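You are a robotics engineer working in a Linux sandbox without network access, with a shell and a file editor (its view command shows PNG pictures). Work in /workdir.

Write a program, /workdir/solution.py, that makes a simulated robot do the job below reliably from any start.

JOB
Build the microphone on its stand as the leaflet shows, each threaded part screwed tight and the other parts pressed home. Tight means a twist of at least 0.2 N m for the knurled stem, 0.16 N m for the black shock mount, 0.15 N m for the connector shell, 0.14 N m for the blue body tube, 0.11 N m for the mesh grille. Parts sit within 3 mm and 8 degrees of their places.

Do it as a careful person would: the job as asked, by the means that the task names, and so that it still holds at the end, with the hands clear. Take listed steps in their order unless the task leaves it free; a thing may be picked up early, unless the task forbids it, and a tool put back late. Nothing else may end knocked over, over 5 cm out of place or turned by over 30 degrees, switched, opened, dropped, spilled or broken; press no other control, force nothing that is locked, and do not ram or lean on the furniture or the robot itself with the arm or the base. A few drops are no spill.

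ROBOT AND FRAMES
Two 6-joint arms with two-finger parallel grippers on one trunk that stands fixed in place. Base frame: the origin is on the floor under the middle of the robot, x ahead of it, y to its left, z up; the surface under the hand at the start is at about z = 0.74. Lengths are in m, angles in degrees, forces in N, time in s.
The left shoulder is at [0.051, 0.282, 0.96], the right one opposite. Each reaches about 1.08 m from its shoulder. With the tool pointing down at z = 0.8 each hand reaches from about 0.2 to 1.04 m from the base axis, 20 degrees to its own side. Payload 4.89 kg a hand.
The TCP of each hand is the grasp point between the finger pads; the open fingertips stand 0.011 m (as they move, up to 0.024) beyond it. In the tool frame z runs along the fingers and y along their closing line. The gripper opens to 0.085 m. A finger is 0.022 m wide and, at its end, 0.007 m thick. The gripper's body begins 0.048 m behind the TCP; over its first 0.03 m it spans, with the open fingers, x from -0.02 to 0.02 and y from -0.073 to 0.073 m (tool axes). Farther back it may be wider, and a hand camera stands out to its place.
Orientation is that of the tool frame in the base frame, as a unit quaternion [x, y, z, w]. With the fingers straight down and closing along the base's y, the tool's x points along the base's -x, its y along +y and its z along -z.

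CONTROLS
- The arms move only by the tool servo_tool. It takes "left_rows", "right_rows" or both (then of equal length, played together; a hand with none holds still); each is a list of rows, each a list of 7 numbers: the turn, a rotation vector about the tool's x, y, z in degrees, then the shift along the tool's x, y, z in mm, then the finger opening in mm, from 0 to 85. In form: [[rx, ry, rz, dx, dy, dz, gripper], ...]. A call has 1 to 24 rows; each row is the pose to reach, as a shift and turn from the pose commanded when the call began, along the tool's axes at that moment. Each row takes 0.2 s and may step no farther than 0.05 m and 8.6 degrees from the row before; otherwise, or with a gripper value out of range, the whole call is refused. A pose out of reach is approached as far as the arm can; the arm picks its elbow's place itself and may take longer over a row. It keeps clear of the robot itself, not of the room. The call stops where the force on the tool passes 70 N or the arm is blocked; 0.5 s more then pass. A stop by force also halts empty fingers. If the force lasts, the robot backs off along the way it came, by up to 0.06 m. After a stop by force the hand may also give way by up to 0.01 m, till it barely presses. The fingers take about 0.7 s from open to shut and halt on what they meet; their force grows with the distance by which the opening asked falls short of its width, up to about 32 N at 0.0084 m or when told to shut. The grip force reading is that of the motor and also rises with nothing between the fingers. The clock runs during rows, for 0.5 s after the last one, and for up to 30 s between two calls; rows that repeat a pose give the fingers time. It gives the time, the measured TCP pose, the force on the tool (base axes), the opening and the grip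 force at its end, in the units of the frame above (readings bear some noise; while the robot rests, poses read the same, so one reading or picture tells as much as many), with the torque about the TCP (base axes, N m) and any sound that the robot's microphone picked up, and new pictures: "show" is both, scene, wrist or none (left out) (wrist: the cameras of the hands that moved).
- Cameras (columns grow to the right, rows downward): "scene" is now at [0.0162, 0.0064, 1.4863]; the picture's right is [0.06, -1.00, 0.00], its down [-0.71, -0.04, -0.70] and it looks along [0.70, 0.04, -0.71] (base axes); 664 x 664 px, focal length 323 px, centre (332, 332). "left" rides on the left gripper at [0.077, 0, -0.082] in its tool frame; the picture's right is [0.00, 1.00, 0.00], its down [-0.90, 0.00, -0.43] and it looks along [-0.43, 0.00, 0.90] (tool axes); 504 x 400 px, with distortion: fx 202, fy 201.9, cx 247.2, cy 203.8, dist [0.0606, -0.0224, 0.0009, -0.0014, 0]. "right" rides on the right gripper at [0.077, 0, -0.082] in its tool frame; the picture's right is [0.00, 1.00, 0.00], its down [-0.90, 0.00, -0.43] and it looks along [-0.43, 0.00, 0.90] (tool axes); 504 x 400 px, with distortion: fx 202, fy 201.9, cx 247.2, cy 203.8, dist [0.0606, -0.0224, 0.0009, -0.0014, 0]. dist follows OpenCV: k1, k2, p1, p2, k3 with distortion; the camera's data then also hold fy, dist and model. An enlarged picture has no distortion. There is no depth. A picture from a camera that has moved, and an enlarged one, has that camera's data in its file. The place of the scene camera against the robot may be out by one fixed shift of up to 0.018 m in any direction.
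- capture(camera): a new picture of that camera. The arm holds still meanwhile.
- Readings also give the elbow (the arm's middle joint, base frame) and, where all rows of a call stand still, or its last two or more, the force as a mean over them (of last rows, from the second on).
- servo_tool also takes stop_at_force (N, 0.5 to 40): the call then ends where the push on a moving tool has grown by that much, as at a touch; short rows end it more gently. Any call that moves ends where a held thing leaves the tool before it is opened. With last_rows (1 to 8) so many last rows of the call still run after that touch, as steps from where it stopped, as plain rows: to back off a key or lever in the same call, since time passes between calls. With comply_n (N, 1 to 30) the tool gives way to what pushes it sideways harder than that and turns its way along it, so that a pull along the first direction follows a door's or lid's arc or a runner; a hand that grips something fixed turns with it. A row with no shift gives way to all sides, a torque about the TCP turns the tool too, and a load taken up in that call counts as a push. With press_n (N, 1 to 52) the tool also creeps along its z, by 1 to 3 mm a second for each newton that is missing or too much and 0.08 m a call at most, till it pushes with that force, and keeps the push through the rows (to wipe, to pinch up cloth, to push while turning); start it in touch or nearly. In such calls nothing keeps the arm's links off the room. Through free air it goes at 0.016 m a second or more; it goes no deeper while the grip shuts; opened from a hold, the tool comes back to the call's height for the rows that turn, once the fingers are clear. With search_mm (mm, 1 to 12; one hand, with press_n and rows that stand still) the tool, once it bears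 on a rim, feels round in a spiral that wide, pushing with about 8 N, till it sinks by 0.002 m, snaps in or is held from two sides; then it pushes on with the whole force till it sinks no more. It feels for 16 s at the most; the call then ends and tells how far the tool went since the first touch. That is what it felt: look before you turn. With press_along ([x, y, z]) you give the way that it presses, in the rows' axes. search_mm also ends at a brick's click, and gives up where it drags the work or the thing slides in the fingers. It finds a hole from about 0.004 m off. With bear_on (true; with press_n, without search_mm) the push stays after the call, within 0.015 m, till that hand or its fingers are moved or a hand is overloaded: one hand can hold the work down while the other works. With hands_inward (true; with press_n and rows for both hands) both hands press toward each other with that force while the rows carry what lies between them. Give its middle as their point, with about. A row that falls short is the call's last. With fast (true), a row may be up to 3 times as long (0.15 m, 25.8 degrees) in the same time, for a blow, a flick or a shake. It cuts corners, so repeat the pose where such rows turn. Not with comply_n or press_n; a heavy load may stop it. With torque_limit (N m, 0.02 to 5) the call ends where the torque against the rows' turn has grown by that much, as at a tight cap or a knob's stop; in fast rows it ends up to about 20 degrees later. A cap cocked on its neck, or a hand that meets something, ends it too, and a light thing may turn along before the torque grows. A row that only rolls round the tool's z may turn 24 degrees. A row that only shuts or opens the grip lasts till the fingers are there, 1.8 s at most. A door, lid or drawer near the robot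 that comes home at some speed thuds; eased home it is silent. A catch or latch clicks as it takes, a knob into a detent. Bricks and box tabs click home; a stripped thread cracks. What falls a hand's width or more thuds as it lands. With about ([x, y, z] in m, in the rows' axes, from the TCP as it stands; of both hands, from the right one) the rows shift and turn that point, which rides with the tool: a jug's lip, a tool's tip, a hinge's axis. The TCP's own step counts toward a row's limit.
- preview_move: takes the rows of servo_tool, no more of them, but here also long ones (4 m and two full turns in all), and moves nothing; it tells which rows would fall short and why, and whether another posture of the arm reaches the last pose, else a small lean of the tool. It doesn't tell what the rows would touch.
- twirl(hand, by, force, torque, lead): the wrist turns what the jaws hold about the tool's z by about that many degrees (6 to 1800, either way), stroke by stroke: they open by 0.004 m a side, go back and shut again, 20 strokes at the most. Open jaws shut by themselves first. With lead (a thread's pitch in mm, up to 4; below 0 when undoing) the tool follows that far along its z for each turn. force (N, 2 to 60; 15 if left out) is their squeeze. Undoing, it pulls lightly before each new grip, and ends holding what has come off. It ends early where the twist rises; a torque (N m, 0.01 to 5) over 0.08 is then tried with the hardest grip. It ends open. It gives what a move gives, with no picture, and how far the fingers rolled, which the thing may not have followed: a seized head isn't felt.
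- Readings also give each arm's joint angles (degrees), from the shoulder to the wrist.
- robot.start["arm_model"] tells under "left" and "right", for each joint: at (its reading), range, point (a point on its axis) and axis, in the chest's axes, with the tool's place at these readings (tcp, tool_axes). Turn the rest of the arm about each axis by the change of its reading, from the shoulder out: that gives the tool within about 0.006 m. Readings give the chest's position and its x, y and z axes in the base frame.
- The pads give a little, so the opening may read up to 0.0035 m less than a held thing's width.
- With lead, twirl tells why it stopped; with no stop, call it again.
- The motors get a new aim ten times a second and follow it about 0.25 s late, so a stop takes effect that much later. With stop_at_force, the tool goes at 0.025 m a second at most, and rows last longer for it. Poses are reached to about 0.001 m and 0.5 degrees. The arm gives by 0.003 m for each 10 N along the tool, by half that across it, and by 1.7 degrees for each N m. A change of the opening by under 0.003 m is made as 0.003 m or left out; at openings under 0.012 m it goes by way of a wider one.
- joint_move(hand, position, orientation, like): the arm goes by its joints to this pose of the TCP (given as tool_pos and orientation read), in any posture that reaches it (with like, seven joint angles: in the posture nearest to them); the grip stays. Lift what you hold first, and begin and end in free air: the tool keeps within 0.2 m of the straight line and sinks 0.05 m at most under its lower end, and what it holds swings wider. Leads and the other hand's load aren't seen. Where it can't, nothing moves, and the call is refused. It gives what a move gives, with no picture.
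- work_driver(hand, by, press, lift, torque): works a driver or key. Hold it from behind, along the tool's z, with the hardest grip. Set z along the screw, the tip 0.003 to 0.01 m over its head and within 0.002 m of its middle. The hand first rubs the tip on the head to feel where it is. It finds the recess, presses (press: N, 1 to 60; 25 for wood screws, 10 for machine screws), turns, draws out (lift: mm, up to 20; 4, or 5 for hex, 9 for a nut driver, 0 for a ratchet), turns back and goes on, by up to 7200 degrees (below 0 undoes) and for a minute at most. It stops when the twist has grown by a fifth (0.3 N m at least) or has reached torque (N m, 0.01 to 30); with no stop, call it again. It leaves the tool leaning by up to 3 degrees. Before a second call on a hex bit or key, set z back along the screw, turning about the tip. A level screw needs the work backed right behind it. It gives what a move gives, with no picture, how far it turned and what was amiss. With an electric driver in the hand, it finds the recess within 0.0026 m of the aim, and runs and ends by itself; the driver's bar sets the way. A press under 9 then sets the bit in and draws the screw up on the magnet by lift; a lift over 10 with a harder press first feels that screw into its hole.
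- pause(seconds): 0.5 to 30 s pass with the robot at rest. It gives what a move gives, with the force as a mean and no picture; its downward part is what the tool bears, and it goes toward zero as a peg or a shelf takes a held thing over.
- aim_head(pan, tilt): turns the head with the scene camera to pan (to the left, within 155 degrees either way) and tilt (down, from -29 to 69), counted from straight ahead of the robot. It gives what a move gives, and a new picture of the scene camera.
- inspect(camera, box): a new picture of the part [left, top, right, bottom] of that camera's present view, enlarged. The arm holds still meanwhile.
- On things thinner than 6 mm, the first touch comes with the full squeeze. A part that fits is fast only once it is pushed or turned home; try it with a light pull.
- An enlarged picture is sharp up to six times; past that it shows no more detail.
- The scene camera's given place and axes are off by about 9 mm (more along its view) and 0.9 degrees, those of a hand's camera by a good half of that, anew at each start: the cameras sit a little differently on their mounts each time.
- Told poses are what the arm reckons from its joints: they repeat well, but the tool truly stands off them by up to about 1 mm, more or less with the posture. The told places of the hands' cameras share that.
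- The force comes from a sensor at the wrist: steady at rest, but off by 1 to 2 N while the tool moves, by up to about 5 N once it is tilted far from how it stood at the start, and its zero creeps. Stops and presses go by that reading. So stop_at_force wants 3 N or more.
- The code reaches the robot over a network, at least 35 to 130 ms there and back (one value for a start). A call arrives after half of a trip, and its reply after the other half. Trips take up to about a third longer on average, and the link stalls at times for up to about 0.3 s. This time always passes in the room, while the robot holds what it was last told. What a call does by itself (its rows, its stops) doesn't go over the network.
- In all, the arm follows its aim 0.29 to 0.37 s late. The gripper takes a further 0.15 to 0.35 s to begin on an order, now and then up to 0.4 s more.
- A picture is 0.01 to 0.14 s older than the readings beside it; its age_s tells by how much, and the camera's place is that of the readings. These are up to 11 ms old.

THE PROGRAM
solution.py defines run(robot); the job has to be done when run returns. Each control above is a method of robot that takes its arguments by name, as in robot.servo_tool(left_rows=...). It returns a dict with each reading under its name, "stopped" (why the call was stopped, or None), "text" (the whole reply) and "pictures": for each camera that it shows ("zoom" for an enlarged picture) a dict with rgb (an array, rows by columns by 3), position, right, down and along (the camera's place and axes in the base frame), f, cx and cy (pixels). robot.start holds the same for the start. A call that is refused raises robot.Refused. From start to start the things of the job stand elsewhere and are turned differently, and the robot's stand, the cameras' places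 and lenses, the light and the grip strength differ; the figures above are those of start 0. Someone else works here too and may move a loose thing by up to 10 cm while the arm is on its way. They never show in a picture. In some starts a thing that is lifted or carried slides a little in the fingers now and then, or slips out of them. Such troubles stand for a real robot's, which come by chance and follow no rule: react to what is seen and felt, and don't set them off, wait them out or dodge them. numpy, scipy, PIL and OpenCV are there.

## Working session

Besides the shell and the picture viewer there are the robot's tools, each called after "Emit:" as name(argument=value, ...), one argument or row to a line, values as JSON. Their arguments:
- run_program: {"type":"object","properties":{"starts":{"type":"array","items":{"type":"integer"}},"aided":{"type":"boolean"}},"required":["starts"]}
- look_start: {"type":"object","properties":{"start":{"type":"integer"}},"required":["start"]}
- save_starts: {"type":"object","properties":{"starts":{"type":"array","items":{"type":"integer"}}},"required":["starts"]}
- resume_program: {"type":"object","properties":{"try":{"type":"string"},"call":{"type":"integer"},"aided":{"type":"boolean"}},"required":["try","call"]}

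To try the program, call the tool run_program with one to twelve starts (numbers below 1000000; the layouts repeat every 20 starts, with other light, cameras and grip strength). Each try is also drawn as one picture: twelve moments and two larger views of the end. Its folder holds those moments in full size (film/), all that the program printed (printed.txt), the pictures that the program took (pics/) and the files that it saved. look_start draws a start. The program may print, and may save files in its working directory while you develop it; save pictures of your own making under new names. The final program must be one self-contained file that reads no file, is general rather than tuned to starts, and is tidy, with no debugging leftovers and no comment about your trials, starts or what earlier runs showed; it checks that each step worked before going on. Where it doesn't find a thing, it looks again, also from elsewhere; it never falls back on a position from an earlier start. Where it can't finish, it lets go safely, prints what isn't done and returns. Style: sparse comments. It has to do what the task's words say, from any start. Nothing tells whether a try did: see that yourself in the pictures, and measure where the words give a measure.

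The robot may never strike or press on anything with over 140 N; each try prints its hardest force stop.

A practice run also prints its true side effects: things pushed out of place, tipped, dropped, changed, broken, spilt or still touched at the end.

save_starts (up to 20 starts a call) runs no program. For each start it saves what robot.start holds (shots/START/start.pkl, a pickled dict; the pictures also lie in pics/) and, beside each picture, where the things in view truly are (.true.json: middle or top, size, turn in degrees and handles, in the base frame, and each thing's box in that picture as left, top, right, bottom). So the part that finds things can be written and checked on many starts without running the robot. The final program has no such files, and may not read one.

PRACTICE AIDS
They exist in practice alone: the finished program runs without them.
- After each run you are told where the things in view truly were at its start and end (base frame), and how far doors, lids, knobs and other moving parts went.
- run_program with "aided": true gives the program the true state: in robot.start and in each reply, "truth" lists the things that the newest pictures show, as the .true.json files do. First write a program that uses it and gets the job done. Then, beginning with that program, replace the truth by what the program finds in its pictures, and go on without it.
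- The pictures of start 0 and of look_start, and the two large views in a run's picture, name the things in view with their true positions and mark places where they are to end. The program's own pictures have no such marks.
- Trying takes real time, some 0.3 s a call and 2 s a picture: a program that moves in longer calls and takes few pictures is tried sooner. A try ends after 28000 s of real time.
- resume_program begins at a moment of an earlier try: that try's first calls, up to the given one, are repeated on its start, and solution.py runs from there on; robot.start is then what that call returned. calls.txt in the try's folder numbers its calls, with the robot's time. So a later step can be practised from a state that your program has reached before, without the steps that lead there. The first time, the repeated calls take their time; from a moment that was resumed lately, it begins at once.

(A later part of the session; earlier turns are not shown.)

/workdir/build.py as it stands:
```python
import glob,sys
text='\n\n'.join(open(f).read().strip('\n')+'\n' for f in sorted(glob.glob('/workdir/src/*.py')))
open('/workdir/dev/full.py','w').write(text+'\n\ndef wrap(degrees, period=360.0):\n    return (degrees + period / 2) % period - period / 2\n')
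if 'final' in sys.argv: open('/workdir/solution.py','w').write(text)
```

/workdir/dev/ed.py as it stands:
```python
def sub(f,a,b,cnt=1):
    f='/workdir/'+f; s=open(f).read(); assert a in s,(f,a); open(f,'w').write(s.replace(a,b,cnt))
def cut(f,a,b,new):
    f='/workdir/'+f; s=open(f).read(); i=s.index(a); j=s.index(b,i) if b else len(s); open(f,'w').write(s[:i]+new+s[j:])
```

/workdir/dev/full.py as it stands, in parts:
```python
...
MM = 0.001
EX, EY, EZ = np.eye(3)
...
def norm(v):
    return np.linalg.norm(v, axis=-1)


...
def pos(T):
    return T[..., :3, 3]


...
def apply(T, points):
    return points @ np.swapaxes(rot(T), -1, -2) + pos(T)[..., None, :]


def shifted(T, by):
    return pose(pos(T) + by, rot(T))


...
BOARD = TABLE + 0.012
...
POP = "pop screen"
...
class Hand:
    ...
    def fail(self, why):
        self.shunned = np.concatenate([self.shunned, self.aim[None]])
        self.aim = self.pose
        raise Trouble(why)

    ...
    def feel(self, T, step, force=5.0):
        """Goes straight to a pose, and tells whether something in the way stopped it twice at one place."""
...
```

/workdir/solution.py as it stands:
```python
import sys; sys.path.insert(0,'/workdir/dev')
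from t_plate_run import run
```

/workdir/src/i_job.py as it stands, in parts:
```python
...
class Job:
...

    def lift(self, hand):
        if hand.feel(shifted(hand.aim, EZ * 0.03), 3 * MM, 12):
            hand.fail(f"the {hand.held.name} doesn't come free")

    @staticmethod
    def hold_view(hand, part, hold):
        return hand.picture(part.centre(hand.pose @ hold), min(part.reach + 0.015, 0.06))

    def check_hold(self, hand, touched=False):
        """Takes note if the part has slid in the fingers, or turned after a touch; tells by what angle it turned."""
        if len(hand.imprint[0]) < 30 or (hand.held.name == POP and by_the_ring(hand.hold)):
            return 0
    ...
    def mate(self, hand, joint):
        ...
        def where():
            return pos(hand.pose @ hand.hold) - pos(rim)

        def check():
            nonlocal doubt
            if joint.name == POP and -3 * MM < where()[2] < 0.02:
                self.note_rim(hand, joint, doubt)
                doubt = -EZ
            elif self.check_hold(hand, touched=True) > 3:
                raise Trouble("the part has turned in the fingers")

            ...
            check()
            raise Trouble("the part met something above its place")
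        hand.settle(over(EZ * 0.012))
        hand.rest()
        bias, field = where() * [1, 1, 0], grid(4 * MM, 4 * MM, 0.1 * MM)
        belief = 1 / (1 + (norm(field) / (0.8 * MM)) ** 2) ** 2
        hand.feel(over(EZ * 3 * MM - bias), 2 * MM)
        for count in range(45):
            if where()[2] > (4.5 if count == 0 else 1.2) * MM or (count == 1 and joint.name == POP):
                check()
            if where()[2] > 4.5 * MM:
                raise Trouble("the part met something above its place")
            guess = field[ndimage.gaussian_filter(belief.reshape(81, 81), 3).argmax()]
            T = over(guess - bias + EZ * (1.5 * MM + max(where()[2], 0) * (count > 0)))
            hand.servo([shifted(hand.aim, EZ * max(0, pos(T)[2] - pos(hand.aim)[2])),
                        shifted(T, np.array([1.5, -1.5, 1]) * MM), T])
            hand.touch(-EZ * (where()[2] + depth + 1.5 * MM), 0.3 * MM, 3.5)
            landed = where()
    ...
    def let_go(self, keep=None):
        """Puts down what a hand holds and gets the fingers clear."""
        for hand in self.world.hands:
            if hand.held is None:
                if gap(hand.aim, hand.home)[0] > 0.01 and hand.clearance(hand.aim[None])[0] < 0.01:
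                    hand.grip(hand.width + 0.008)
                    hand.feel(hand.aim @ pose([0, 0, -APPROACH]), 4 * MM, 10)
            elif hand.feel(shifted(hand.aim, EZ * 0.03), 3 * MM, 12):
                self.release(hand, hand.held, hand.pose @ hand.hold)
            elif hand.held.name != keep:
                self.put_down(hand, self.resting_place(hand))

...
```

```bash
cd /workdir; sed -n '/===== tube/,$p' runs/070_start522/log.txt | cut -c1-200 | head -150; cat runs/070_start522/printed.txt | tail
```

```text
 680  1523 ===== tube cpu 137
 687  1535 stack right m[0.53 0.56] err [ 0.2  -0.29] yaw 0.0
 694  1550 sight right tube m[0.58 0.5 ] [0.8 0.8] err [0.2  0.25 0.4 ] tilt 0/0
 702  1562 took tube w46.8 f 27.7 marks 2343 err [-0.    0.28 -0.4 ] tilt 0/0
 705  1572 DROP tube at [ -26.44 -107.42   73.4 ]
 707  1575 !! in fail dropped ['fail']
 715  1580    grille err [3.5  2.5  0.25] tilt 90/90
 715  1580 surveyed; missing []
 722  1599 sight left tube m[0.78 0.65] [1.47 1.69] err [ 0.09  0.09 -0.1 ] tilt 90/90
 722  1599 shift tube left cost 2.3 lean 40->50 tilt 0 w48 to [0.61 0.11]
 730  1626 took tube w47.5 f 27.6 marks 714 err [ 0.15  0.13 -0.1 ] tilt 90/90
 735  1636   SLID 0.61/0.64 [-0.31  0.   -0.26] 0.0 err [ 0.13 -0.3   0.09] tilt 0/0
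 749  1662 stack left m[0.53 0.53] err [ 0.19 -0.28] yaw 0.1
 756  1676 !! in sight the tube is not where it was ['sight', 'lose']
 764  1682   find tube 6 0.42 err [ 21.46   2.05 -19.1 ] tilt 90/0 at [0.64 0.04]
 764  1682    grille err [3.5  2.5  0.25] tilt 90/90
 764  1682 surveyed; missing []
 771  1704 stack left m[0.54 0.51] err [ 0.08 -0.19] yaw -0.1
 778  1718 sight left tube m[0.58 0.57] [0.96 0.96] err [ 0.43 -0.04  0.4 ] tilt 0/0
 786  1730 took tube w48.0 f 29.4 marks 2427 err [ 0.8   0.81 -0.5 ] tilt 0/0
 788  1736  . STOP stopped in row 9 (left hand): the held thing left the tool; the commanded pose is now the measured one [-0.1, -1.0, 0.0]
 788  1736 !! in fail the tube slipped out of the fingers ['fail']
 796  1740   find tube 6 0.81 err [ 1.28 -0.21  0.4 ] tilt 0/0 at [0.59 0.03]
 796  1740    grille err [3.5  2.5  0.25] tilt 90/90
 796  1740 surveyed; missing []
 804  1764 stack left m[0.53 0.52] err [ 0.28 -0.12] yaw -1.1
 811  1777 sight left tube m[0.62 0.58] [0.87 0.87] err [0.74 0.11 0.4 ] tilt 0/0
 819  1789 took tube w46.4 f 25.9 marks 2268 err [ 0.98  0.85 -0.5 ] tilt 0/0
 823  1797   hover m[0.71] [0.02 0.14 0.  ]
 825  1799   hold 0.62/0.62 err [ 0.31 -0.21  0.2 ] tilt 0/0
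 833  1812   hop [-0.08  0.35  0.3 ] S [-0.4 -1.6  0.3]
 835  1817   hop [-0.11 -0.09  0.2 ] S [ 0.3 -0.9  0.5]
 837  1821   hop [0.29 0.01 0.3 ] S [-0.2 -1.   1. ]
 839  1825   hop [ 0.21 -0.27  0.3 ] S [-0.4 -0.9  0.9]
 841  1829   hop [-0.51 -0.26  0.4 ] S [-0.3 -1.3  1.3]
 843  1834   hop [0.31 0.63 0.3 ] S [-0.6 -1.8  1. ]
 845  1838   hop [-0.49  0.23  0.3 ] S [-0.2 -1.3  1.4]
 847  1842   hop [-0.   -0.12  0.6 ] S [-0.8 -0.6  0.7]
 849  1846   hop [ 0.1  -0.22  0.3 ] S [-0.2  0.   0.6]
 851  1850   hop [ 0.14 -0.46  0.4 ] S [0.2 0.3 0.4]
 853  1855   hop [0.48 0.19 0.1 ] S [-1.2 -1.4  1.2]
 855  1858   hop [ 0.45 -0.04  0.1 ] S [-0.5 -0.3  0.5]
 857  1862   hop [-0.06 -0.26  0.4 ] S [-0.3 -0.4  1. ]
 859  1866   hop [-0.02 -0.31  0.4 ] S [0.2 0.1 1.2]
 861  1871   hop [-0.42  0.49  0.2 ] S [ 0.7 -1.   1.3]
 863  1874   hop [ 0.07 -0.25  0.5 ] S [-0.2 -0.8  1.3]
 865  1878   hop [-0.03 -0.25  0.5 ] S [-0.5 -0.1  0.5]
 867  1881   hop [-0.38 -0.38  0.4 ] S [-0.2 -0.7  0.8]
 869  1886   hop [-0.05 -0.24  0.4 ] S [-0.8 -1.   0.2]
 871  1890   hop [ 0.2  -0.17  0.3 ] S [-0.2 -0.8  1. ]
 873  1894   hop [ 0.5  -0.22  0.5 ] S [-2.  -0.3  1. ]
 875  1897   hop [ 0.2  -0.42  0.3 ] S [-0.5  0.7  0.5]
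 877  1902   hop [ 0.1  -0.62  0.3 ] S [0.  0.1 1.4]
 879  1905   hop [-0.37 -0.38  0.4 ] S [ 0.4 -1.1  0.5]
 881  1909   hop [-0.07 -0.18  0.2 ] S [-0.6 -1.1  0.8]
 883  1914   hop [-0.37 -0.18  0.2 ] S [ 0.  -1.5  1.1]
 885  1918   hop [0.35 0.06 0.1 ] S [-0.6 -1.   0.5]
 887  1922   hop [-0.31 -0.14  0.2 ] S [ 0.  -1.   1.1]
 889  1926   hop [-0.43  0.07  0.5 ] S [ 1.3 -1.3  1. ]
 891  1930   hop [ 0.46 -0.3   0.2 ] S [-1.5 -1.   0.4]
 893  1934   hop [0.06 0.3  0.4 ] S [-0.9 -1.8  1.4]
 895  1938   hop [ 0.57 -0.08  0.3 ] S [-0.7 -1.3  1. ]
 897  1942   hop [0.13 0.42 0.3 ] S [-0.3 -1.6  1.4]
 899  1946   hop [-0.41 -0.14  0.4 ] S [ 1.7 -1.5  0.7]
 901  1951   hop [0.23 0.52 0.3 ] S [-0.1 -1.8  1.2]
 903  1955   hop [-0.31 -0.14  0.5 ] S [ 1.  -1.5  0.9]
 905  1959   hop [-0.21 -0.24  0.5 ] S [ 1.  -1.3  1.2]
 907  1964   hop [-0.31 -0.24  0.4 ] S [ 1.3 -1.   0.7]
 909  1968   hop [-0.17 -0.03  0.41] S [ 0.8 -1.7  1.4]
 911  1972   hop [-0.4  -0.12  0.2 ] S [ 0.7 -1.9  1.1]
 913  1976   hop [-0.42 -0.11  0.3 ] S [ 1.  -1.1  1.3]
 915  1980   hop [-0.28  0.15  0.3 ] S [-0.2 -1.1  1.7]
 917  1984   hop [-0.18  0.15  0.4 ] S [ 0.1 -1.4  1. ]
 919  1988   hop [-0.28  0.25  0.4 ] S [-0.1 -1.3  0.7]
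 921  1993   hop [-0.38  0.35  0.4 ] S [ 0.5 -1.5  0.7]
 921  1993 !! in fail the part found no way in ['fail']
 923  2002  . servo  ['heard: pop, thud']  z104.7 F [-0.6, -1.3, 0.7] tz -0.02 j6 73.8 w46.4
 925  2003   SLID 0.13/0.19 [-0.1  0.   9.6] 0.0 err [ 9.24 10.76 -9.  ] tilt 0/33
 940  2020    grille err [3.5  2.5  0.25] tilt 90/90
 940  2020 surveyed; missing []
 947  2039 sight left tube m[0.74 0.65] [1.53 1.68] err [ 0.71  0.09 -0.1 ] tilt 90/90
 947  2039 shift tube left cost 2.3 lean 40->50 tilt 0 w48 to [0.62 0.09]
 955  2063 took tube w47.3 f 28.3 marks 714 err [ 0.26  0.37 -1.2 ] tilt 90/90
 960  2074   SLID 0.68/0.70 [-0.31  0.   -0.26] 0.0 err [0.21 1.19 0.42] tilt 0/0
 974  2101 stack left m[0.44 0.46] err [0.22 0.81] yaw -0.2
 981  2115 sight left tube m[0.59 0.56] [0.89 0.89] err [0.52 0.14 0.4 ] tilt 0/0
 989  2127 took tube w46.4 f 25.5 marks 2256 err [ 0.21 -0.11  0.5 ] tilt 0/0
 993  2136   hover m[0.63] [ 0.07 -0.14  0.  ]
 995  2137   hold 0.64/0.64 err [0.46 0.14 0.3 ] tilt 0/0
1003  2153   hop [ 0.01  0.02 -2.7 ]  [ 0.1 -3.4 -0.7]
1005  2154   SLID 0.61/0.64 [ 0.   0.  -0.4] 0.0 err [ 1.01 -0.32  0.6 ] tilt 0/0
1023  2254  . servo {'torque_limit': 0.16}   z181.8 F [0.1, -0.2, 0.4] tz 0.0 j6 51.9 w46.4
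1027  2266  . servo {'torque_limit': 0.16}   z181.7 F [-0.6, -0.6, 0.7] tz -0.01 j6 51.6 w47.3
1031  2275  . servo {'torque_limit': 0.16}  stopped in row 10  z182.0 F [0.0, -1.5, 0.6] tz -0.23 j6 111.1 w48.0
1035  2284  . servo {'torque_limit': 0.36}  stopped in row 15  z182.2 F [-0.5, -1.0, 0.6] tz -0.11 j6 136.3 w48.0
1039  2290  . servo {'torque_limit': 0.36}  stopped in row 3 ( z182.3 F [0.1, -1.2, 0.3] tz -0.06 j6 147.8 w46.4
1051  2311 upright tube m[0.54 0.55] err [0.24 0.59 0.09] tilt 0/0 over seat [ 0.22 -0.31]
1051  2311 ===== pop screen cpu 212
1060  2334 upright pop screen m[0.53 0.66] err [0.05 0.03 0.11] tilt 0/0 yaw 0.2 over seat [296.76 -20.77]
1060  2334 shift pop screen right cost 5.7 lean 35->44 tilt 79 w12 to [ 0.62 -0.3 ]
1068  2348 took pop screen w12.0 f 30.2 marks 1142 err [0.01 0.04 0.11] tilt 0/0 yaw -0.0
1084  2386 stack right m[0.59 0.6 ] err [0.18 0.5 ] yaw 0.3
1084  2386 foot right err [0.18 0.5 ] yaw 0.3
1090  2398 stack right m[0.54 0.41] err [-0.06  0.33] yaw 0.1
1097  2413 sight right pop screen m[0.68 0.57] [0.89 1.24] err [ 0.52 -0.36  1.27] tilt 79/80 yaw -0.2
1105  2430 took pop screen w12.0 f 29.9 marks 1152 err [ 0.91 -0.32  2.58] tilt 80/80 yaw 0.2
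1110  2441 !! BUG Traceback (most recent call last):
  File "/workdir/dev/wrap.py", line 52, in g
    try: r=f(*a,**k)
           ~^^^^^^^^
  File "/workdir/dev/full.py", line 1975, in see_blade
    self.check_stack(hand, 5 * MM)
    ~~~~~~~~~~~~~~~~^^^^^^^^^^^^^^
  File "/workdir/dev/wrap.py", line 59, in g
    if after: after(r,*a,**k)
              ~~~~~^^^^^^^^^^
TypeError: <lambda>() takes 3 positional arguments but 4 were given

1120  2452    pop screen lost
1120  2452    grille err [3.5  2.5  0.25] tilt 90/90
1120  2452 surveyed; missing []
1127  2469 stack left m[0.55 0.59] err [0.2  0.72] yaw -0.2
1127  2469 foot left err [0.2  0.72] yaw -0.2
1133  2484 !! BUG Traceback (most recent call last):
  File "/workdir/dev/wrap.py", line 52, in g
    try: r=f(*a,**k)
           ~^^^^^^^^
  File "/workdir/dev/full.py", line 1975, in see_blade
    self.check_stack(hand, 5 * MM)
    ~~~~~~~~~~~~~~~~^^^^^^^^^^^^^^
  File "/workdir/dev/wrap.py", line 59, in g
    if after: after(r,*a,**k)
              ~~~~~^^^^^^^^^^
TypeError: <lambda>() takes 3 positional arguments but 4 were given

1143  2496    pop screen lost
1143  2496    grille err [3.5  2.5  0.25] tilt 90/90
1143  2496 surveyed; missing []
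1150  2512 stack left m[0.56 0.59] err [0.31 0.66] yaw -0.2
1150  2512 foot left err [0.31 0.66] yaw -0.2
1156  2528 !! BUG Traceback (most recent call last):
  File "/workdir/dev/wrap.py", line 52, in g
    try: r=f(*a,**k)
           ~^^^^^^^^
  File "/workdir/dev/full.py", line 1975, in see_blade
    self.check_stack(hand, 5 * MM)
    ~~~~~~~~~~~~~~~~^^^^^^^^^^^^^^
  File "/workdir/dev/wrap.py", line 59, in g
    if after: after(r,*a,**k)
              ~~~~~^^^^^^^^^^
damper: dropped
mount: dropped
tube: dropped
tube: the tube is not where it was
tube: the tube slipped out of the fingers
tube: the part found no way in
pop screen: <lambda>() takes 3 positional arguments but 4 were given
pop screen: <lambda>() takes 3 positional arguments but 4 were given
pop screen: <lambda>() takes 3 positional arguments but 4 were given
left: ['pop screen'] 1156 calls
```

```bash
cd /workdir; cp -r src old/src10; cd dev; python - <<'EOF'
from ed import *
sub('src/i_job.py','''    def lift(self, hand):
        if hand.feel(shifted(hand.aim, EZ * 0.03), 3 * MM, 12):
            hand.fail(f"the {hand.held.name} doesn't come free")
''','''    def lift(self, hand):
        if not self.comes_free(hand):
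            hand.fail(f"the {hand.held.name} doesn't come free")

    def comes_free(self, hand):
        """Raises the held part a little, or off the stand till it clears the top."""
        stack, hull, rise = self.world.stack, apply(hand.aim @ hand.hold, hand.held.hull), 0.03
        if stack.T is not None and norm((hull.mean(axis=0) - pos(stack.T))[:2]) < 0.02:
            rise = max(rise, BOARD + stack.hull[:, 2].max() + 0.018 - hull[:, 2].min())
        return not hand.feel(shifted(hand.aim, EZ * rise), 3 * MM, 12)
''')
sub('src/i_job.py','''            elif hand.feel(shifted(hand.aim, EZ * 0.03), 3 * MM, 12):
                self.release''','''            elif not self.comes_free(hand):
                self.release''')
sub('src/i_job.py','''            if where()[2] > (4.5 if count == 0 else 1.2) * MM or (count == 1 and joint.name == POP):
                check()''','''            if where()[2] > (4.5 if count == 0 else 1.2) * MM or (count == 1 if joint.name == POP else count % 10 == 6):
                check()''')
EOF
cd ..; python build.py; grep -l "heard: .*pop" runs/*/log.txt; for s in 523 526 533 536; do echo == $s; cat runs/070_start$s/printed.txt | tail -12; done
```

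```text
runs/041_start5/log.txt
runs/050_start0/log.txt
runs/050_start5/log.txt
runs/057_start1/log.txt
runs/069_start501/log.txt
runs/070_start522/log.txt
== 523
damper: dropped
damper: the damper has moved
damper: the damper is not where it was
stem: the stem slipped out of the fingers
transformer: dropped
pop screen: <lambda>() takes 3 positional arguments but 4 were given
pop screen: <lambda>() takes 3 positional arguments but 4 were given
pop screen: <lambda>() takes 3 positional arguments but 4 were given
left: ['pop screen'] 1042 calls
== 526
stem: dropped
stem: the stem is not where it was
stem: the stem is not where it was
left: ['stem', 'mount', 'shell', 'transformer', 'circuit board', 'tube', 'pop screen'] 351 calls
== 533
stem: something is in the way of the fingers at the stem
mount: the mount slipped out of the fingers
shell: dropped
shell: the shell slipped out of the fingers
circuit board: dropped
circuit board: the circuit board has moved
left: ['circuit board', 'tube', 'pop screen'] 823 calls
== 536
stem: dropped
shell: dropped
shell: the shell is not where it was
left: ['shell', 'transformer', 'circuit board', 'tube', 'pop screen'] 482 calls
```

```bash
cd /workdir; for f in runs/041_start5 runs/050_start0 runs/050_start5 runs/057_start1 runs/069_start501; do echo == $f; grep -B4 -A2 "heard: .*pop" $f/log.txt | cut -c1-170 | head -24; done
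```

```text
== runs/041_start5
 640  1560   hop [0.52 0.47 1.6 ] S [-0.4  0.5  1.3]
 641  1562  . servo {'press_n': 20.0} ['heard: snap']  z187.8 F [-1.5, 0.9, 20.3] tz 0.0 j6 -62.6 w1.6
 643  1563   hold m[0.38] gain 0.11 d [ 2.15 -0.   -1.8 ] r 6.6 err [ 0.3  -0.19  3.2 ] tilt 0/1 yaw -0.5
 643  1563 SLID 6.607540228306171 err [0.35 2.17 5.  ] tilt 7/1 yaw -0.4
 644  1566  . servo  ['heard: pop']  z208.9 F [0.8, 0.5, -0.7] tz -0.01 j6 -62.7 w1.6
 647  1571   hold m[0.66] gain 0.10 d [-1.49 -0.    2.8 ] r -5.0 err [0.73 2.31 5.34] tilt 1/7 yaw -0.1
 647  1571 SLID 5.020790453602584 err [0.36 0.36 2.76] tilt 5/7 yaw -0.1
== runs/050_start0
1017  2139 foot left err [0.45 0.13] yaw -0.0
1024  2157 stack left m[0.73 0.58] err [0.54 0.09] yaw -0.5
1031  2168 upright capsule m[0.62 0.67] err [ 1.43 -0.18  0.07] tilt 8/0 yaw 1.2 over seat [3.93 0.29]
1039  2179 took capsule w9.1 f 31.7 marks 234 err [ 1.44 -0.05  0.17] tilt 8/0 yaw 0.2
1040  2182  . servo  ['heard: pop']  z274.8 F [-0.4, -0.1, -0.4] tz -0.01 j6 22.7 w9.1
1043  2184   hover m[0.7] [ 0.05 -0.15  0.  ]
1045  2185   hold 0.74/0.77 err [1.   0.06 0.01] tilt 0/8 yaw -0.4
== runs/050_start5
 939  2084 foot left err [ 0.17 -0.62] yaw 0.3
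 946  2098 stack left m[0.65 0.7 ] err [ 0.17 -0.73] yaw 0.6
 953  2109 upright capsule m[0.69 0.68] err [ 0.41 -0.92 -1.94] tilt 9/0 yaw 0.1 over seat [ 3.08 -1.69]
 961  2121 took capsule w8.9 f 36.7 marks 207 err [-0.47 -0.93 -1.94] tilt 9/0 yaw -0.3
 962  2124  . servo  ['heard: pop']  z273.0 F [-0.3, -0.7, -0.7] tz 0.0 j6 121.4 w8.9
 965  2126   hover m[0.64] [ 0.14 -0.12  0.  ]
 967  2128   SLID 0.63/0.68 [-0.06  0.   -0.4 ] 0.0 err [-0.83 -1.46 -0.94] tilt 0/9 yaw 0.3
== runs/057_start1
1459  3056   hop [-0.75  3.51 -1.19] S [-1.8  5.6 -1.8]
1460  3058  . servo {'press_n': 40.0}   z188.2 F [-7.3, 8.9, 39.0] tz -0.01 j6 121.6 w1.6
1463  3061   SLID 0.40/0.53 [-4.65  0.   -0.62] 13.118950112822626 err [ 0.09 -0.87 -2.34] tilt 11/10 yaw -0.4
1463  3061 !! in build_in the part has turned in the fingers ['build_in', 'mate', 'check']
1465  3069  . servo  ['heard: pop']  z214.4 F [-1.2, -0.2, 0.5] tz 0.01 j6 121.6 w1.6
1469  3076   hold 0.65/0.66 err [ 1.15 -0.26 -2.36] tilt 1/0 yaw -0.3
1477  3092 !! in survey the right hand fell short ['survey', 'tiles', 'park', '_go', 'follow', 'fail']
== runs/069_start501
 369   686 took damper w38.9 f 28.5 marks 543 err [-0.34 -0.19 -0.2 ] tilt 0/1
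 371   690 DROP damper at [ -14.82 -113.     66.2 ]
 372   696  . STOP the held thing left the tool [0.4, 0.3, -1.7]
 372   696 !! in fail the damper slipped out of the fingers ['fail']
 376   706  . servo  ['heard: pop, thud']  z412.7 F [-0.3, -0.4, -1.8] tz -0.01 j6 90.6 w38.9
 388   731   find foot 1 0.59 err [-0.72  0.24] yaw -22.9 at [0.51 0.  ]
 391   740   find foot 1 0.57 err [-0.68  0.26] yaw -23.2 at [0.51 0.  ]
```

```bash
cd /workdir; cat build.py; python build.py final; awk 'length>124{print FILENAME": "FNR": "length}' solution.py; python -m pyflakes solution.py 2>&1 | head; grep -n "open(\|pickle\|print(" solution.py; head -30 solution.py; cat src/b_arm.py | head -5
```

```text
import glob,sys
text='\n\n'.join(open(f).read().strip('\n')+'\n' for f in sorted(glob.glob('/workdir/src/*.py')))
open('/workdir/dev/full.py','w').write(text+'\n\ndef wrap(degrees, period=360.0):\n    return (degrees + period / 2) % period - period / 2\n')
if 'final' in sys.argv: open('/workdir/solution.py','w').write(text)
python3.13: No module named pyflakes
659:    def imprint(self, thing, T):
1125:                print(f"foot: {trouble}")
1674:                print(f"{joint.name}: {trouble}")
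1825:        hand.imprint, hand.down = view.imprint(part, T), -EZ @ rot(hand.pose)
1861:            hand.imprint = view.imprint(hand.held, hand.pose @ hand.hold)
2111:        print(f"Stopped: {trouble}. Not built in: {', '.join(joint.name for joint in job.todo)}.")
2117:        print(f"The hands are not clear: {trouble}.")
"""Builds the studio microphone on its stand, step by step as its leaflet shows."""
import time
from collections import namedtuple
from functools import cached_property

import cv2
import numpy as np
from scipy import ndimage
from scipy.spatial.transform import Rotation

MM = 0.001
EX, EY, EZ = np.eye(3)
DOWN = np.diag([-1.0, 1.0, -1.0])


class Trouble(Exception):
    """A step went wrong and may be tried again."""


# ---------------------------------------------------------------- geometry

def unit(v):
    v = np.asarray(v, float)
    return v / np.maximum(np.linalg.norm(v, axis=-1, keepdims=True), 1e-12)


def norm(v):
    return np.linalg.norm(v, axis=-1)


# ---------------------------------------------------------------- the robot's body

CAMERA = pose([0.077, 0, -0.082], turn(EY, -25.45) @ turn(EZ, 90))
WIDEST = 0.085
PARKED = np.array([0.38, 0.4, 1.33])
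```

```bash
cd /workdir; cat dev/dry.py | head -40; (OMP_NUM_THREADS=1 timeout 500 python dev/dry.py 2 5 2>&1 | tail -12)
```

```text
"""Dry run of the planner: perfect robot, no vision."""
from mock import *
import full
class Dry(Mock):
    class Refused(Exception): pass
    def __init__(s,n): super().__init__(n); s.rows=0; s.hands={}
    def servo_tool(s,left_rows=None,right_rows=None,**k):
        h=s.hands['left' if left_rows else 'right']; rows=np.array(left_rows or right_rows); s.rows+=len(rows)+3
        T=h.aim@pose(rows[-1,3:6]*MM,Rotation.from_rotvec(rows[-1,:3],degrees=True).as_matrix())
        return {**h.reply,'stopped':None,'text':'',h.name+'_tool_pos':pos(T),h.name+'_orientation':Rotation.from_matrix(rot(T)).as_quat(),h.name+'_width':getattr(s,'w',None) or rows[-1,6]*MM}
def look(w,hand,thing,radius,distance,point=None):
    w.look(hand,thing.centre() if point is None else point,radius,2,distance,thing); thing.seen_by=hand
Hand.rest=lambda h,s=0:0
Hand.picture=lambda h,p,r:type('V',(),dict(T=h.pose@CAMERA,blockers=[],imprint=lambda *a:(np.zeros((0,3)),0,0)))()
World.sight=lambda w,h,t:look(w,h,t,t.reach+.02,.05+t.centre()[2]-BOARD)
World.sight_stack=lambda w,h,v,half=0:setattr(w.stack,'seen_by',h)
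World.find_socket=lambda *a:0
full.fit=lambda *a,**k:np.ones(2)
full.search=lambda v,t,s,*a,**k:setattr(t,'T',s[len(s)//2]) or 0
full.rate=lambda v,t,s,p,*a:np.zeros((1,len(p)))
World.survey=lambda w:[h.park() for h in w.hands]
Job.check_hold=lambda j,h,**k:0
Job.check_stack=lambda j,h,t=0:0
Job.check_ring=lambda j,h:0
Hand.twirl=lambda h,d,l:(900,True)
Job.note_rim=lambda *a:0
Job.stroke=lambda *a:(0,True)
Hand.heard=lambda *a:True
_take=Job.take
def take(j,h,p,g):
    grip=Hand.grip
    def gr(h,o): h.robot.w=g.width; grip(h,o); h.robot.w=None
    Hand.grip=gr
    try: _take(j,h,p,g)
    finally: Hand.grip=grip
Job.take=take
_co=Job.carry_out
def co(j,m):
    if m.thing.seen_by is m.hand: out.append('%s%s%s(%.1f %d>%d w%d)'%(m.thing.name[:4],'^' if angle_between(axis_of(m.goal),EZ)<5 and m.thing.tilt>5 else '~',m.hand.name[0],m.cost,angle_between(axis_of(m.thing.T@m.grasp.T),-EZ),angle_between(axis_of(m.goal@m.grasp.T),-EZ),m.grasp.width/MM))
    _co(j,m)
2 tube~r(4.3 10>10 w47) circ~r(5.3 5>21 w30) stem^l(3.1 40>49 w26) circ^r(3.4 42>49 w30) tube^r(3.3 49>39 w47) caps~r(5.8 4>4 w32) caps^r(3.6 45>50 w32) gril~r(3.8 0>0 w50) gril^r(2.3 39>50 w50) 100s 5150 rows
5 gril^r(2.6 40>49 w50) stem^l(3.1 39>50 w26) circ~r(5.9 18>18 w30) circ^r(3.5 41>50 w30) tube^r(2.4 39>50 w47) caps^r(4.6 35>59 w32) 58s 4799 rows
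```

Emit:
run_program(
  starts=[602,603,605,606,608,614],
)

```text
start 602: the program ran to its end; ended at 2375 s after 1100 calls; force stops 0; side effects: none; picture: runs/071_start602/film.png
truly, at the start (base frame, m): heavy round stand foot middle [0.486, 0.002, 0.772], turned 83.0 degrees; red rubber damper middle [0.62, 0.164, 0.757], turned -49.0 degrees; knurled stem middle [0.64, 0.092, 0.765], turned 95.0 degrees; black shock mount middle [0.498, 0.2, 0.767], turned 173.0 degrees; connector shell middle [0.677, 0.339, 0.774], turned 88.0 degrees; copper output transformer middle [0.655, 0.044, 0.764], turned 173.0 degrees; green circuit board middle [0.331, -0.357, 0.749], turned 91.0 degrees; blue body tube middle [0.421, -0.373, 0.776], turned 156.0 degrees; cream capsule deck middle [0.633, -0.185, 0.766], turned -54.0 degrees; gold microphone capsule middle [0.575, -0.356, 0.758], turned -1.0 degrees; mesh grille middle [0.64, -0.353, 0.777], turned 155.0 degrees; pop screen middle [0.428, -0.277, 0.878], turned -94.0 degrees; microphone work board middle [0.638, 0.009, 0.754], turned -94.0 degrees; microphone leaflet middle [0.799, -0.002, 0.885], turned -94.0 degrees
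truly, at the end (base frame, m): heavy round stand foot middle [0.486, 0.002, 0.772], turned 83.0 degrees; red rubber damper middle [0.487, 0.003, 0.777], turned -86.0 degrees; knurled stem middle [0.486, 0.002, 0.801], turned 74.0 degrees; black shock mount middle [0.486, 0.002, 0.826], turned 159.0 degrees; connector shell middle [0.486, 0.002, 0.847], turned 153.0 degrees; copper output transformer middle [0.486, 0.002, 0.873], turned 82.0 degrees; blue body tube middle [0.486, 0.002, 0.897], turned -173.0 degrees; cream capsule deck middle [0.486, 0.002, 0.949], turned -47.0 degrees; gold microphone capsule middle [0.486, 0.002, 0.976], turned 83.0 degrees; mesh grille middle [0.486, 0.002, 0.969], turned -32.0 degrees; pop screen middle [0.547, -0.005, 0.898], turned -97.0 degrees

start 603: the program ran to its end; ended at 2436 s after 1070 calls; force stops 0; side effects: none; picture: runs/071_start603/film.png
truly, at the start (base frame, m): heavy round stand foot middle [0.51, 0.07, 0.772], turned -9.0 degrees; red rubber damper middle [0.702, 0.1, 0.757], turned -114.0 degrees; knurled stem middle [0.484, 0.395, 0.765], turned -157.0 degrees; black shock mount middle [0.601, 0.417, 0.767], turned -14.0 degrees; connector shell middle [0.665, 0.251, 0.774], turned -80.0 degrees; copper output transformer middle [0.578, 0.214, 0.764], turned 18.0 degrees; green circuit board middle [0.428, -0.075, 0.75], turned 46.0 degrees; blue body tube middle [0.596, -0.235, 0.776], turned 116.0 degrees; cream capsule deck middle [0.642, -0.17, 0.766], turned 164.0 degrees; gold microphone capsule middle [0.455, -0.171, 0.758], turned -5.0 degrees; mesh grille middle [0.733, -0.29, 0.777], turned 180.0 degrees; pop screen middle [0.513, -0.252, 0.878], turned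 -90.0 degrees; microphone work board middle [0.702, 0.049, 0.754], turned -90.0 degrees; microphone leaflet middle [0.864, 0.05, 0.885], turned -90.0 degrees
truly, at the end (base frame, m): heavy round stand foot middle [0.51, 0.071, 0.772], turned -9.0 degrees; red rubber damper middle [0.51, 0.071, 0.777], turned -123.0 degrees; knurled stem middle [0.51, 0.071, 0.801], turned 130.0 degrees; black shock mount middle [0.51, 0.071, 0.826], turned 165.0 degrees; connector shell middle [0.51, 0.071, 0.847], turned -77.0 degrees; copper output transformer middle [0.51, 0.071, 0.873], turned -12.0 degrees; green circuit board middle [0.51, 0.071, 0.902], turned 170.0 degrees; blue body tube middle [0.51, 0.071, 0.897], turned 137.0 degrees; cream capsule deck middle [0.51, 0.071, 0.949], turned -144.0 degrees; gold microphone capsule middle [0.51, 0.071, 0.976], turned -10.0 degrees; mesh grille middle [0.51, 0.071, 0.969], turned 98.0 degrees; pop screen middle [0.5, 0.009, 0.898], turned -9.0 degrees

start 605: the program ran to its end; ended at 2281 s after 1066 calls; force stops 0; side effects: none; picture: runs/071_start605/film.png
truly, at the start (base frame, m): heavy round stand foot middle [0.493, 0.03, 0.772], turned -92.0 degrees; red rubber damper middle [0.313, -0.053, 0.757], turned 176.0 degrees; knurled stem middle [0.498, 0.142, 0.765], turned -106.0 degrees; black shock mount middle [0.448, 0.38, 0.767], turned 16.0 degrees; connector shell middle [0.593, 0.262, 0.774], turned 148.0 degrees; copper output transformer middle [0.339, 0.042, 0.764], turned 67.0 degrees; green circuit board middle [0.481, -0.348, 0.757], turned -136.0 degrees; blue body tube middle [0.559, -0.282, 0.776], turned -13.0 degrees; cream capsule deck middle [0.321, -0.178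, 0.766], turned -156.0 degrees; gold microphone capsule middle [0.487, -0.107, 0.758], turned 126.0 degrees; mesh grille middle [0.307, -0.258, 0.777], turned 117.0 degrees; pop screen middle [0.369, -0.267, 0.878], turned -92.0 degrees; microphone leaflet middle [0.729, 0.024, 0.885], turned -92.0 degrees; microphone work board middle [0.568, 0.028, 0.754], turned -92.0 degrees
truly, at the end (base frame, m): heavy round stand foot middle [0.493, 0.03, 0.772], turned -92.0 degrees; red rubber damper middle [0.493, 0.03, 0.777], turned -154.0 degrees; knurled stem middle [0.493, 0.03, 0.801], turned 58.0 degrees; black shock mount middle [0.493, 0.03, 0.826], turned -39.0 degrees; connector shell middle [0.493, 0.03, 0.847], turned 99.0 degrees; blue body tube middle [0.493, 0.03, 0.897], turned 112.0 degrees; gold microphone capsule middle [0.493, 0.03, 0.976], turned -92.0 degrees; mesh grille middle [0.493, 0.03, 0.969], turned 19.0 degrees; pop screen middle [0.431, 0.032, 0.898], turned -92.0 degrees
circuit board: the circuit board is not where it was

start 606: the program ran to its end; ended at 2379 s after 1060 calls; force stops 0; side effects: none; picture: runs/071_start606/film.png
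truly, at the start (base frame, m): heavy round stand foot middle [0.535, -0.11, 0.772], turned -91.0 degrees; red rubber damper middle [0.355, -0.042, 0.757], turned -47.0 degrees; knurled stem middle [0.406, -0.153, 0.765], turned -15.0 degrees; black shock mount middle [0.556, 0.249, 0.767], turned -153.0 degrees; connector shell middle [0.56, 0.101, 0.774], turned 109.0 degrees; copper output transformer middle [0.652, 0.168, 0.764], turned 79.0 degrees; green circuit board middle [0.646, -0.273, 0.757], turned 80.0 degrees; blue body tube middle [0.363, -0.364, 0.776], turned -20.0 degrees; cream capsule deck middle [0.503, -0.446, 0.766], turned 56.0 degrees; gold microphone capsule middle [0.562, -0.318, 0.758], turned 17.0 degrees; mesh grille middle [0.459, -0.293, 0.777], turned 62.0 degrees; pop screen middle [0.415, -0.408, 0.878], turned -91.0 degrees; microphone leaflet middle [0.772, -0.115, 0.885], turned -91.0 degrees; microphone work board middle [0.61, -0.112, 0.754], turned -91.0 degrees
truly, at the end (base frame, m): heavy round stand foot middle [0.536, -0.11, 0.772], turned -91.0 degrees; red rubber damper middle [0.536, -0.11, 0.777], turned -49.0 degrees; knurled stem middle [0.536, -0.11, 0.801], turned 23.0 degrees; black shock mount middle [0.536, -0.11, 0.826], turned -159.0 degrees; connector shell middle [0.536, -0.11, 0.847], turned 120.0 degrees; copper output transformer middle [0.536, -0.11, 0.873], turned 85.0 degrees; green circuit board middle [0.536, -0.11, 0.902], turned 88.0 degrees; blue body tube middle [0.536, -0.11, 0.897], turned -106.0 degrees; gold microphone capsule middle [0.536, -0.11, 0.976], turned 89.0 degrees; mesh grille middle [0.536, -0.11, 0.969], turned 13.0 degrees; pop screen middle [0.474, -0.109, 0.898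], turned -91.0 degrees

start 608: the program ran to its end; ended at 2009 s after 907 calls; force stops 0; side effects: none; picture: runs/071_start608/film.png
truly, at the start (base frame, m): heavy round stand foot middle [0.394, -0.16, 0.772], turned 72.0 degrees; red rubber damper middle [0.505, 0.17, 0.757], turned -179.0 degrees; knurled stem middle [0.553, -0.149, 0.765], turned 129.0 degrees; black shock mount middle [0.375, 0.19, 0.767], turned 71.0 degrees; connector shell middle [0.359, 0.006, 0.774], turned 94.0 degrees; copper output transformer middle [0.55, 0.12, 0.764], turned -179.0 degrees; green circuit board middle [0.462, -0.297, 0.757], turned -152.0 degrees; blue body tube middle [0.574, -0.498, 0.776], turned -167.0 degrees; cream capsule deck middle [0.335, -0.384, 0.766], turned 143.0 degrees; gold microphone capsule middle [0.602, -0.407, 0.758], turned -20.0 degrees; mesh grille middle [0.523, -0.422, 0.777], turned -152.0 degrees; pop screen middle [0.355, -0.472, 0.878], turned -87.0 degrees; microphone leaflet middle [0.69, -0.153, 0.885], turned -87.0 degrees; microphone work board middle [0.528, -0.162, 0.754], turned -87.0 degrees
truly, at the end (base frame, m): heavy round stand foot middle [0.394, -0.161, 0.772], turned 72.0 degrees; red rubber damper middle [0.395, -0.161, 0.777], turned 178.0 degrees; knurled stem middle [0.394, -0.161, 0.801], turned -90.0 degrees; black shock mount middle [0.394, -0.161, 0.826], turned 77.0 degrees; connector shell middle [0.394, -0.161, 0.847], turned -152.0 degrees; copper output transformer middle [0.394, -0.161, 0.873], turned 73.0 degrees; green circuit board middle [0.394, -0.161, 0.902], turned -109.0 degrees; blue body tube middle [0.394, -0.161, 0.897], turned 80.0 degrees; cream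 capsule deck middle [0.573, -0.108, 0.764], turned -35.0 degrees; gold microphone capsule middle [0.602, -0.407, 0.758], turned -19.0 degrees; mesh grille middle [0.521, -0.419, 0.777], turned 122.0 degrees; pop screen middle [0.355, -0.472, 0.878], turned -87.0 degrees
deck: the deck slipped out of the fingers
deck: no hand can get at the deck
deck: no hand can get at the deck
deck: no hand can get at the deck
deck: no hand can get at the deck
deck: no hand can get at the deck
deck: no hand can get at the deck
deck: no hand can get at the deck
deck: no hand can get at the deck
Stopped: the deck would not go in. Not built in: deck, capsule, grille, pop screen.

start 614: the program ran to its end; ended at 2347 s after 1056 calls; force stops 0; side effects: none; picture: runs/071_start614/film.png
truly, at the start (base frame, m): heavy round stand foot middle [0.489, -0.12, 0.772], turned 95.0 degrees; red rubber damper middle [0.423, 0.011, 0.757], turned 147.0 degrees; knurled stem middle [0.59, 0.085, 0.765], turned -175.0 degrees; black shock mount middle [0.465, 0.147, 0.767], turned 150.0 degrees; connector shell middle [0.652, 0.052, 0.774], turned 85.0 degrees; copper output transformer middle [0.701, 0.211, 0.764], turned -24.0 degrees; green circuit board middle [0.712, -0.272, 0.757], turned 76.0 degrees; blue body tube middle [0.588, -0.349, 0.776], turned -103.0 degrees; cream capsule deck middle [0.525, -0.272, 0.766], turned 75.0 degrees; gold microphone capsule middle [0.619, -0.441, 0.758], turned -102.0 degrees; mesh grille middle [0.431, -0.33, 0.777], turned 43.0 degrees; pop screen middle [0.486, -0.407, 0.878], turned -90.0 degrees; microphone work board middle [0.676, -0.107, 0.754], turned -90.0 degrees; microphone leaflet middle [0.838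, -0.107, 0.885], turned -90.0 degrees
truly, at the end (base frame, m): heavy round stand foot middle [0.489, -0.12, 0.772], turned 95.0 degrees; red rubber damper middle [0.489, -0.12, 0.777], turned 168.0 degrees; knurled stem middle [0.489, -0.12, 0.801], turned 51.0 degrees; black shock mount middle [0.489, -0.12, 0.826], turned -151.0 degrees; connector shell middle [0.489, -0.12, 0.847], turned 73.0 degrees; copper output transformer middle [0.489, -0.12, 0.873], turned -85.0 degrees; green circuit board middle [0.489, -0.12, 0.902], turned 94.0 degrees; blue body tube middle [0.489, -0.12, 0.897], turned 139.0 degrees; cream capsule deck middle [0.489, -0.12, 0.949], turned 64.0 degrees; gold microphone capsule middle [0.489, -0.12, 0.976], turned -85.0 degrees; mesh grille middle [0.489, -0.12, 0.969], turned -124.0 degrees; pop screen middle [0.551, -0.115, 0.898], turned -86.0 degrees
```

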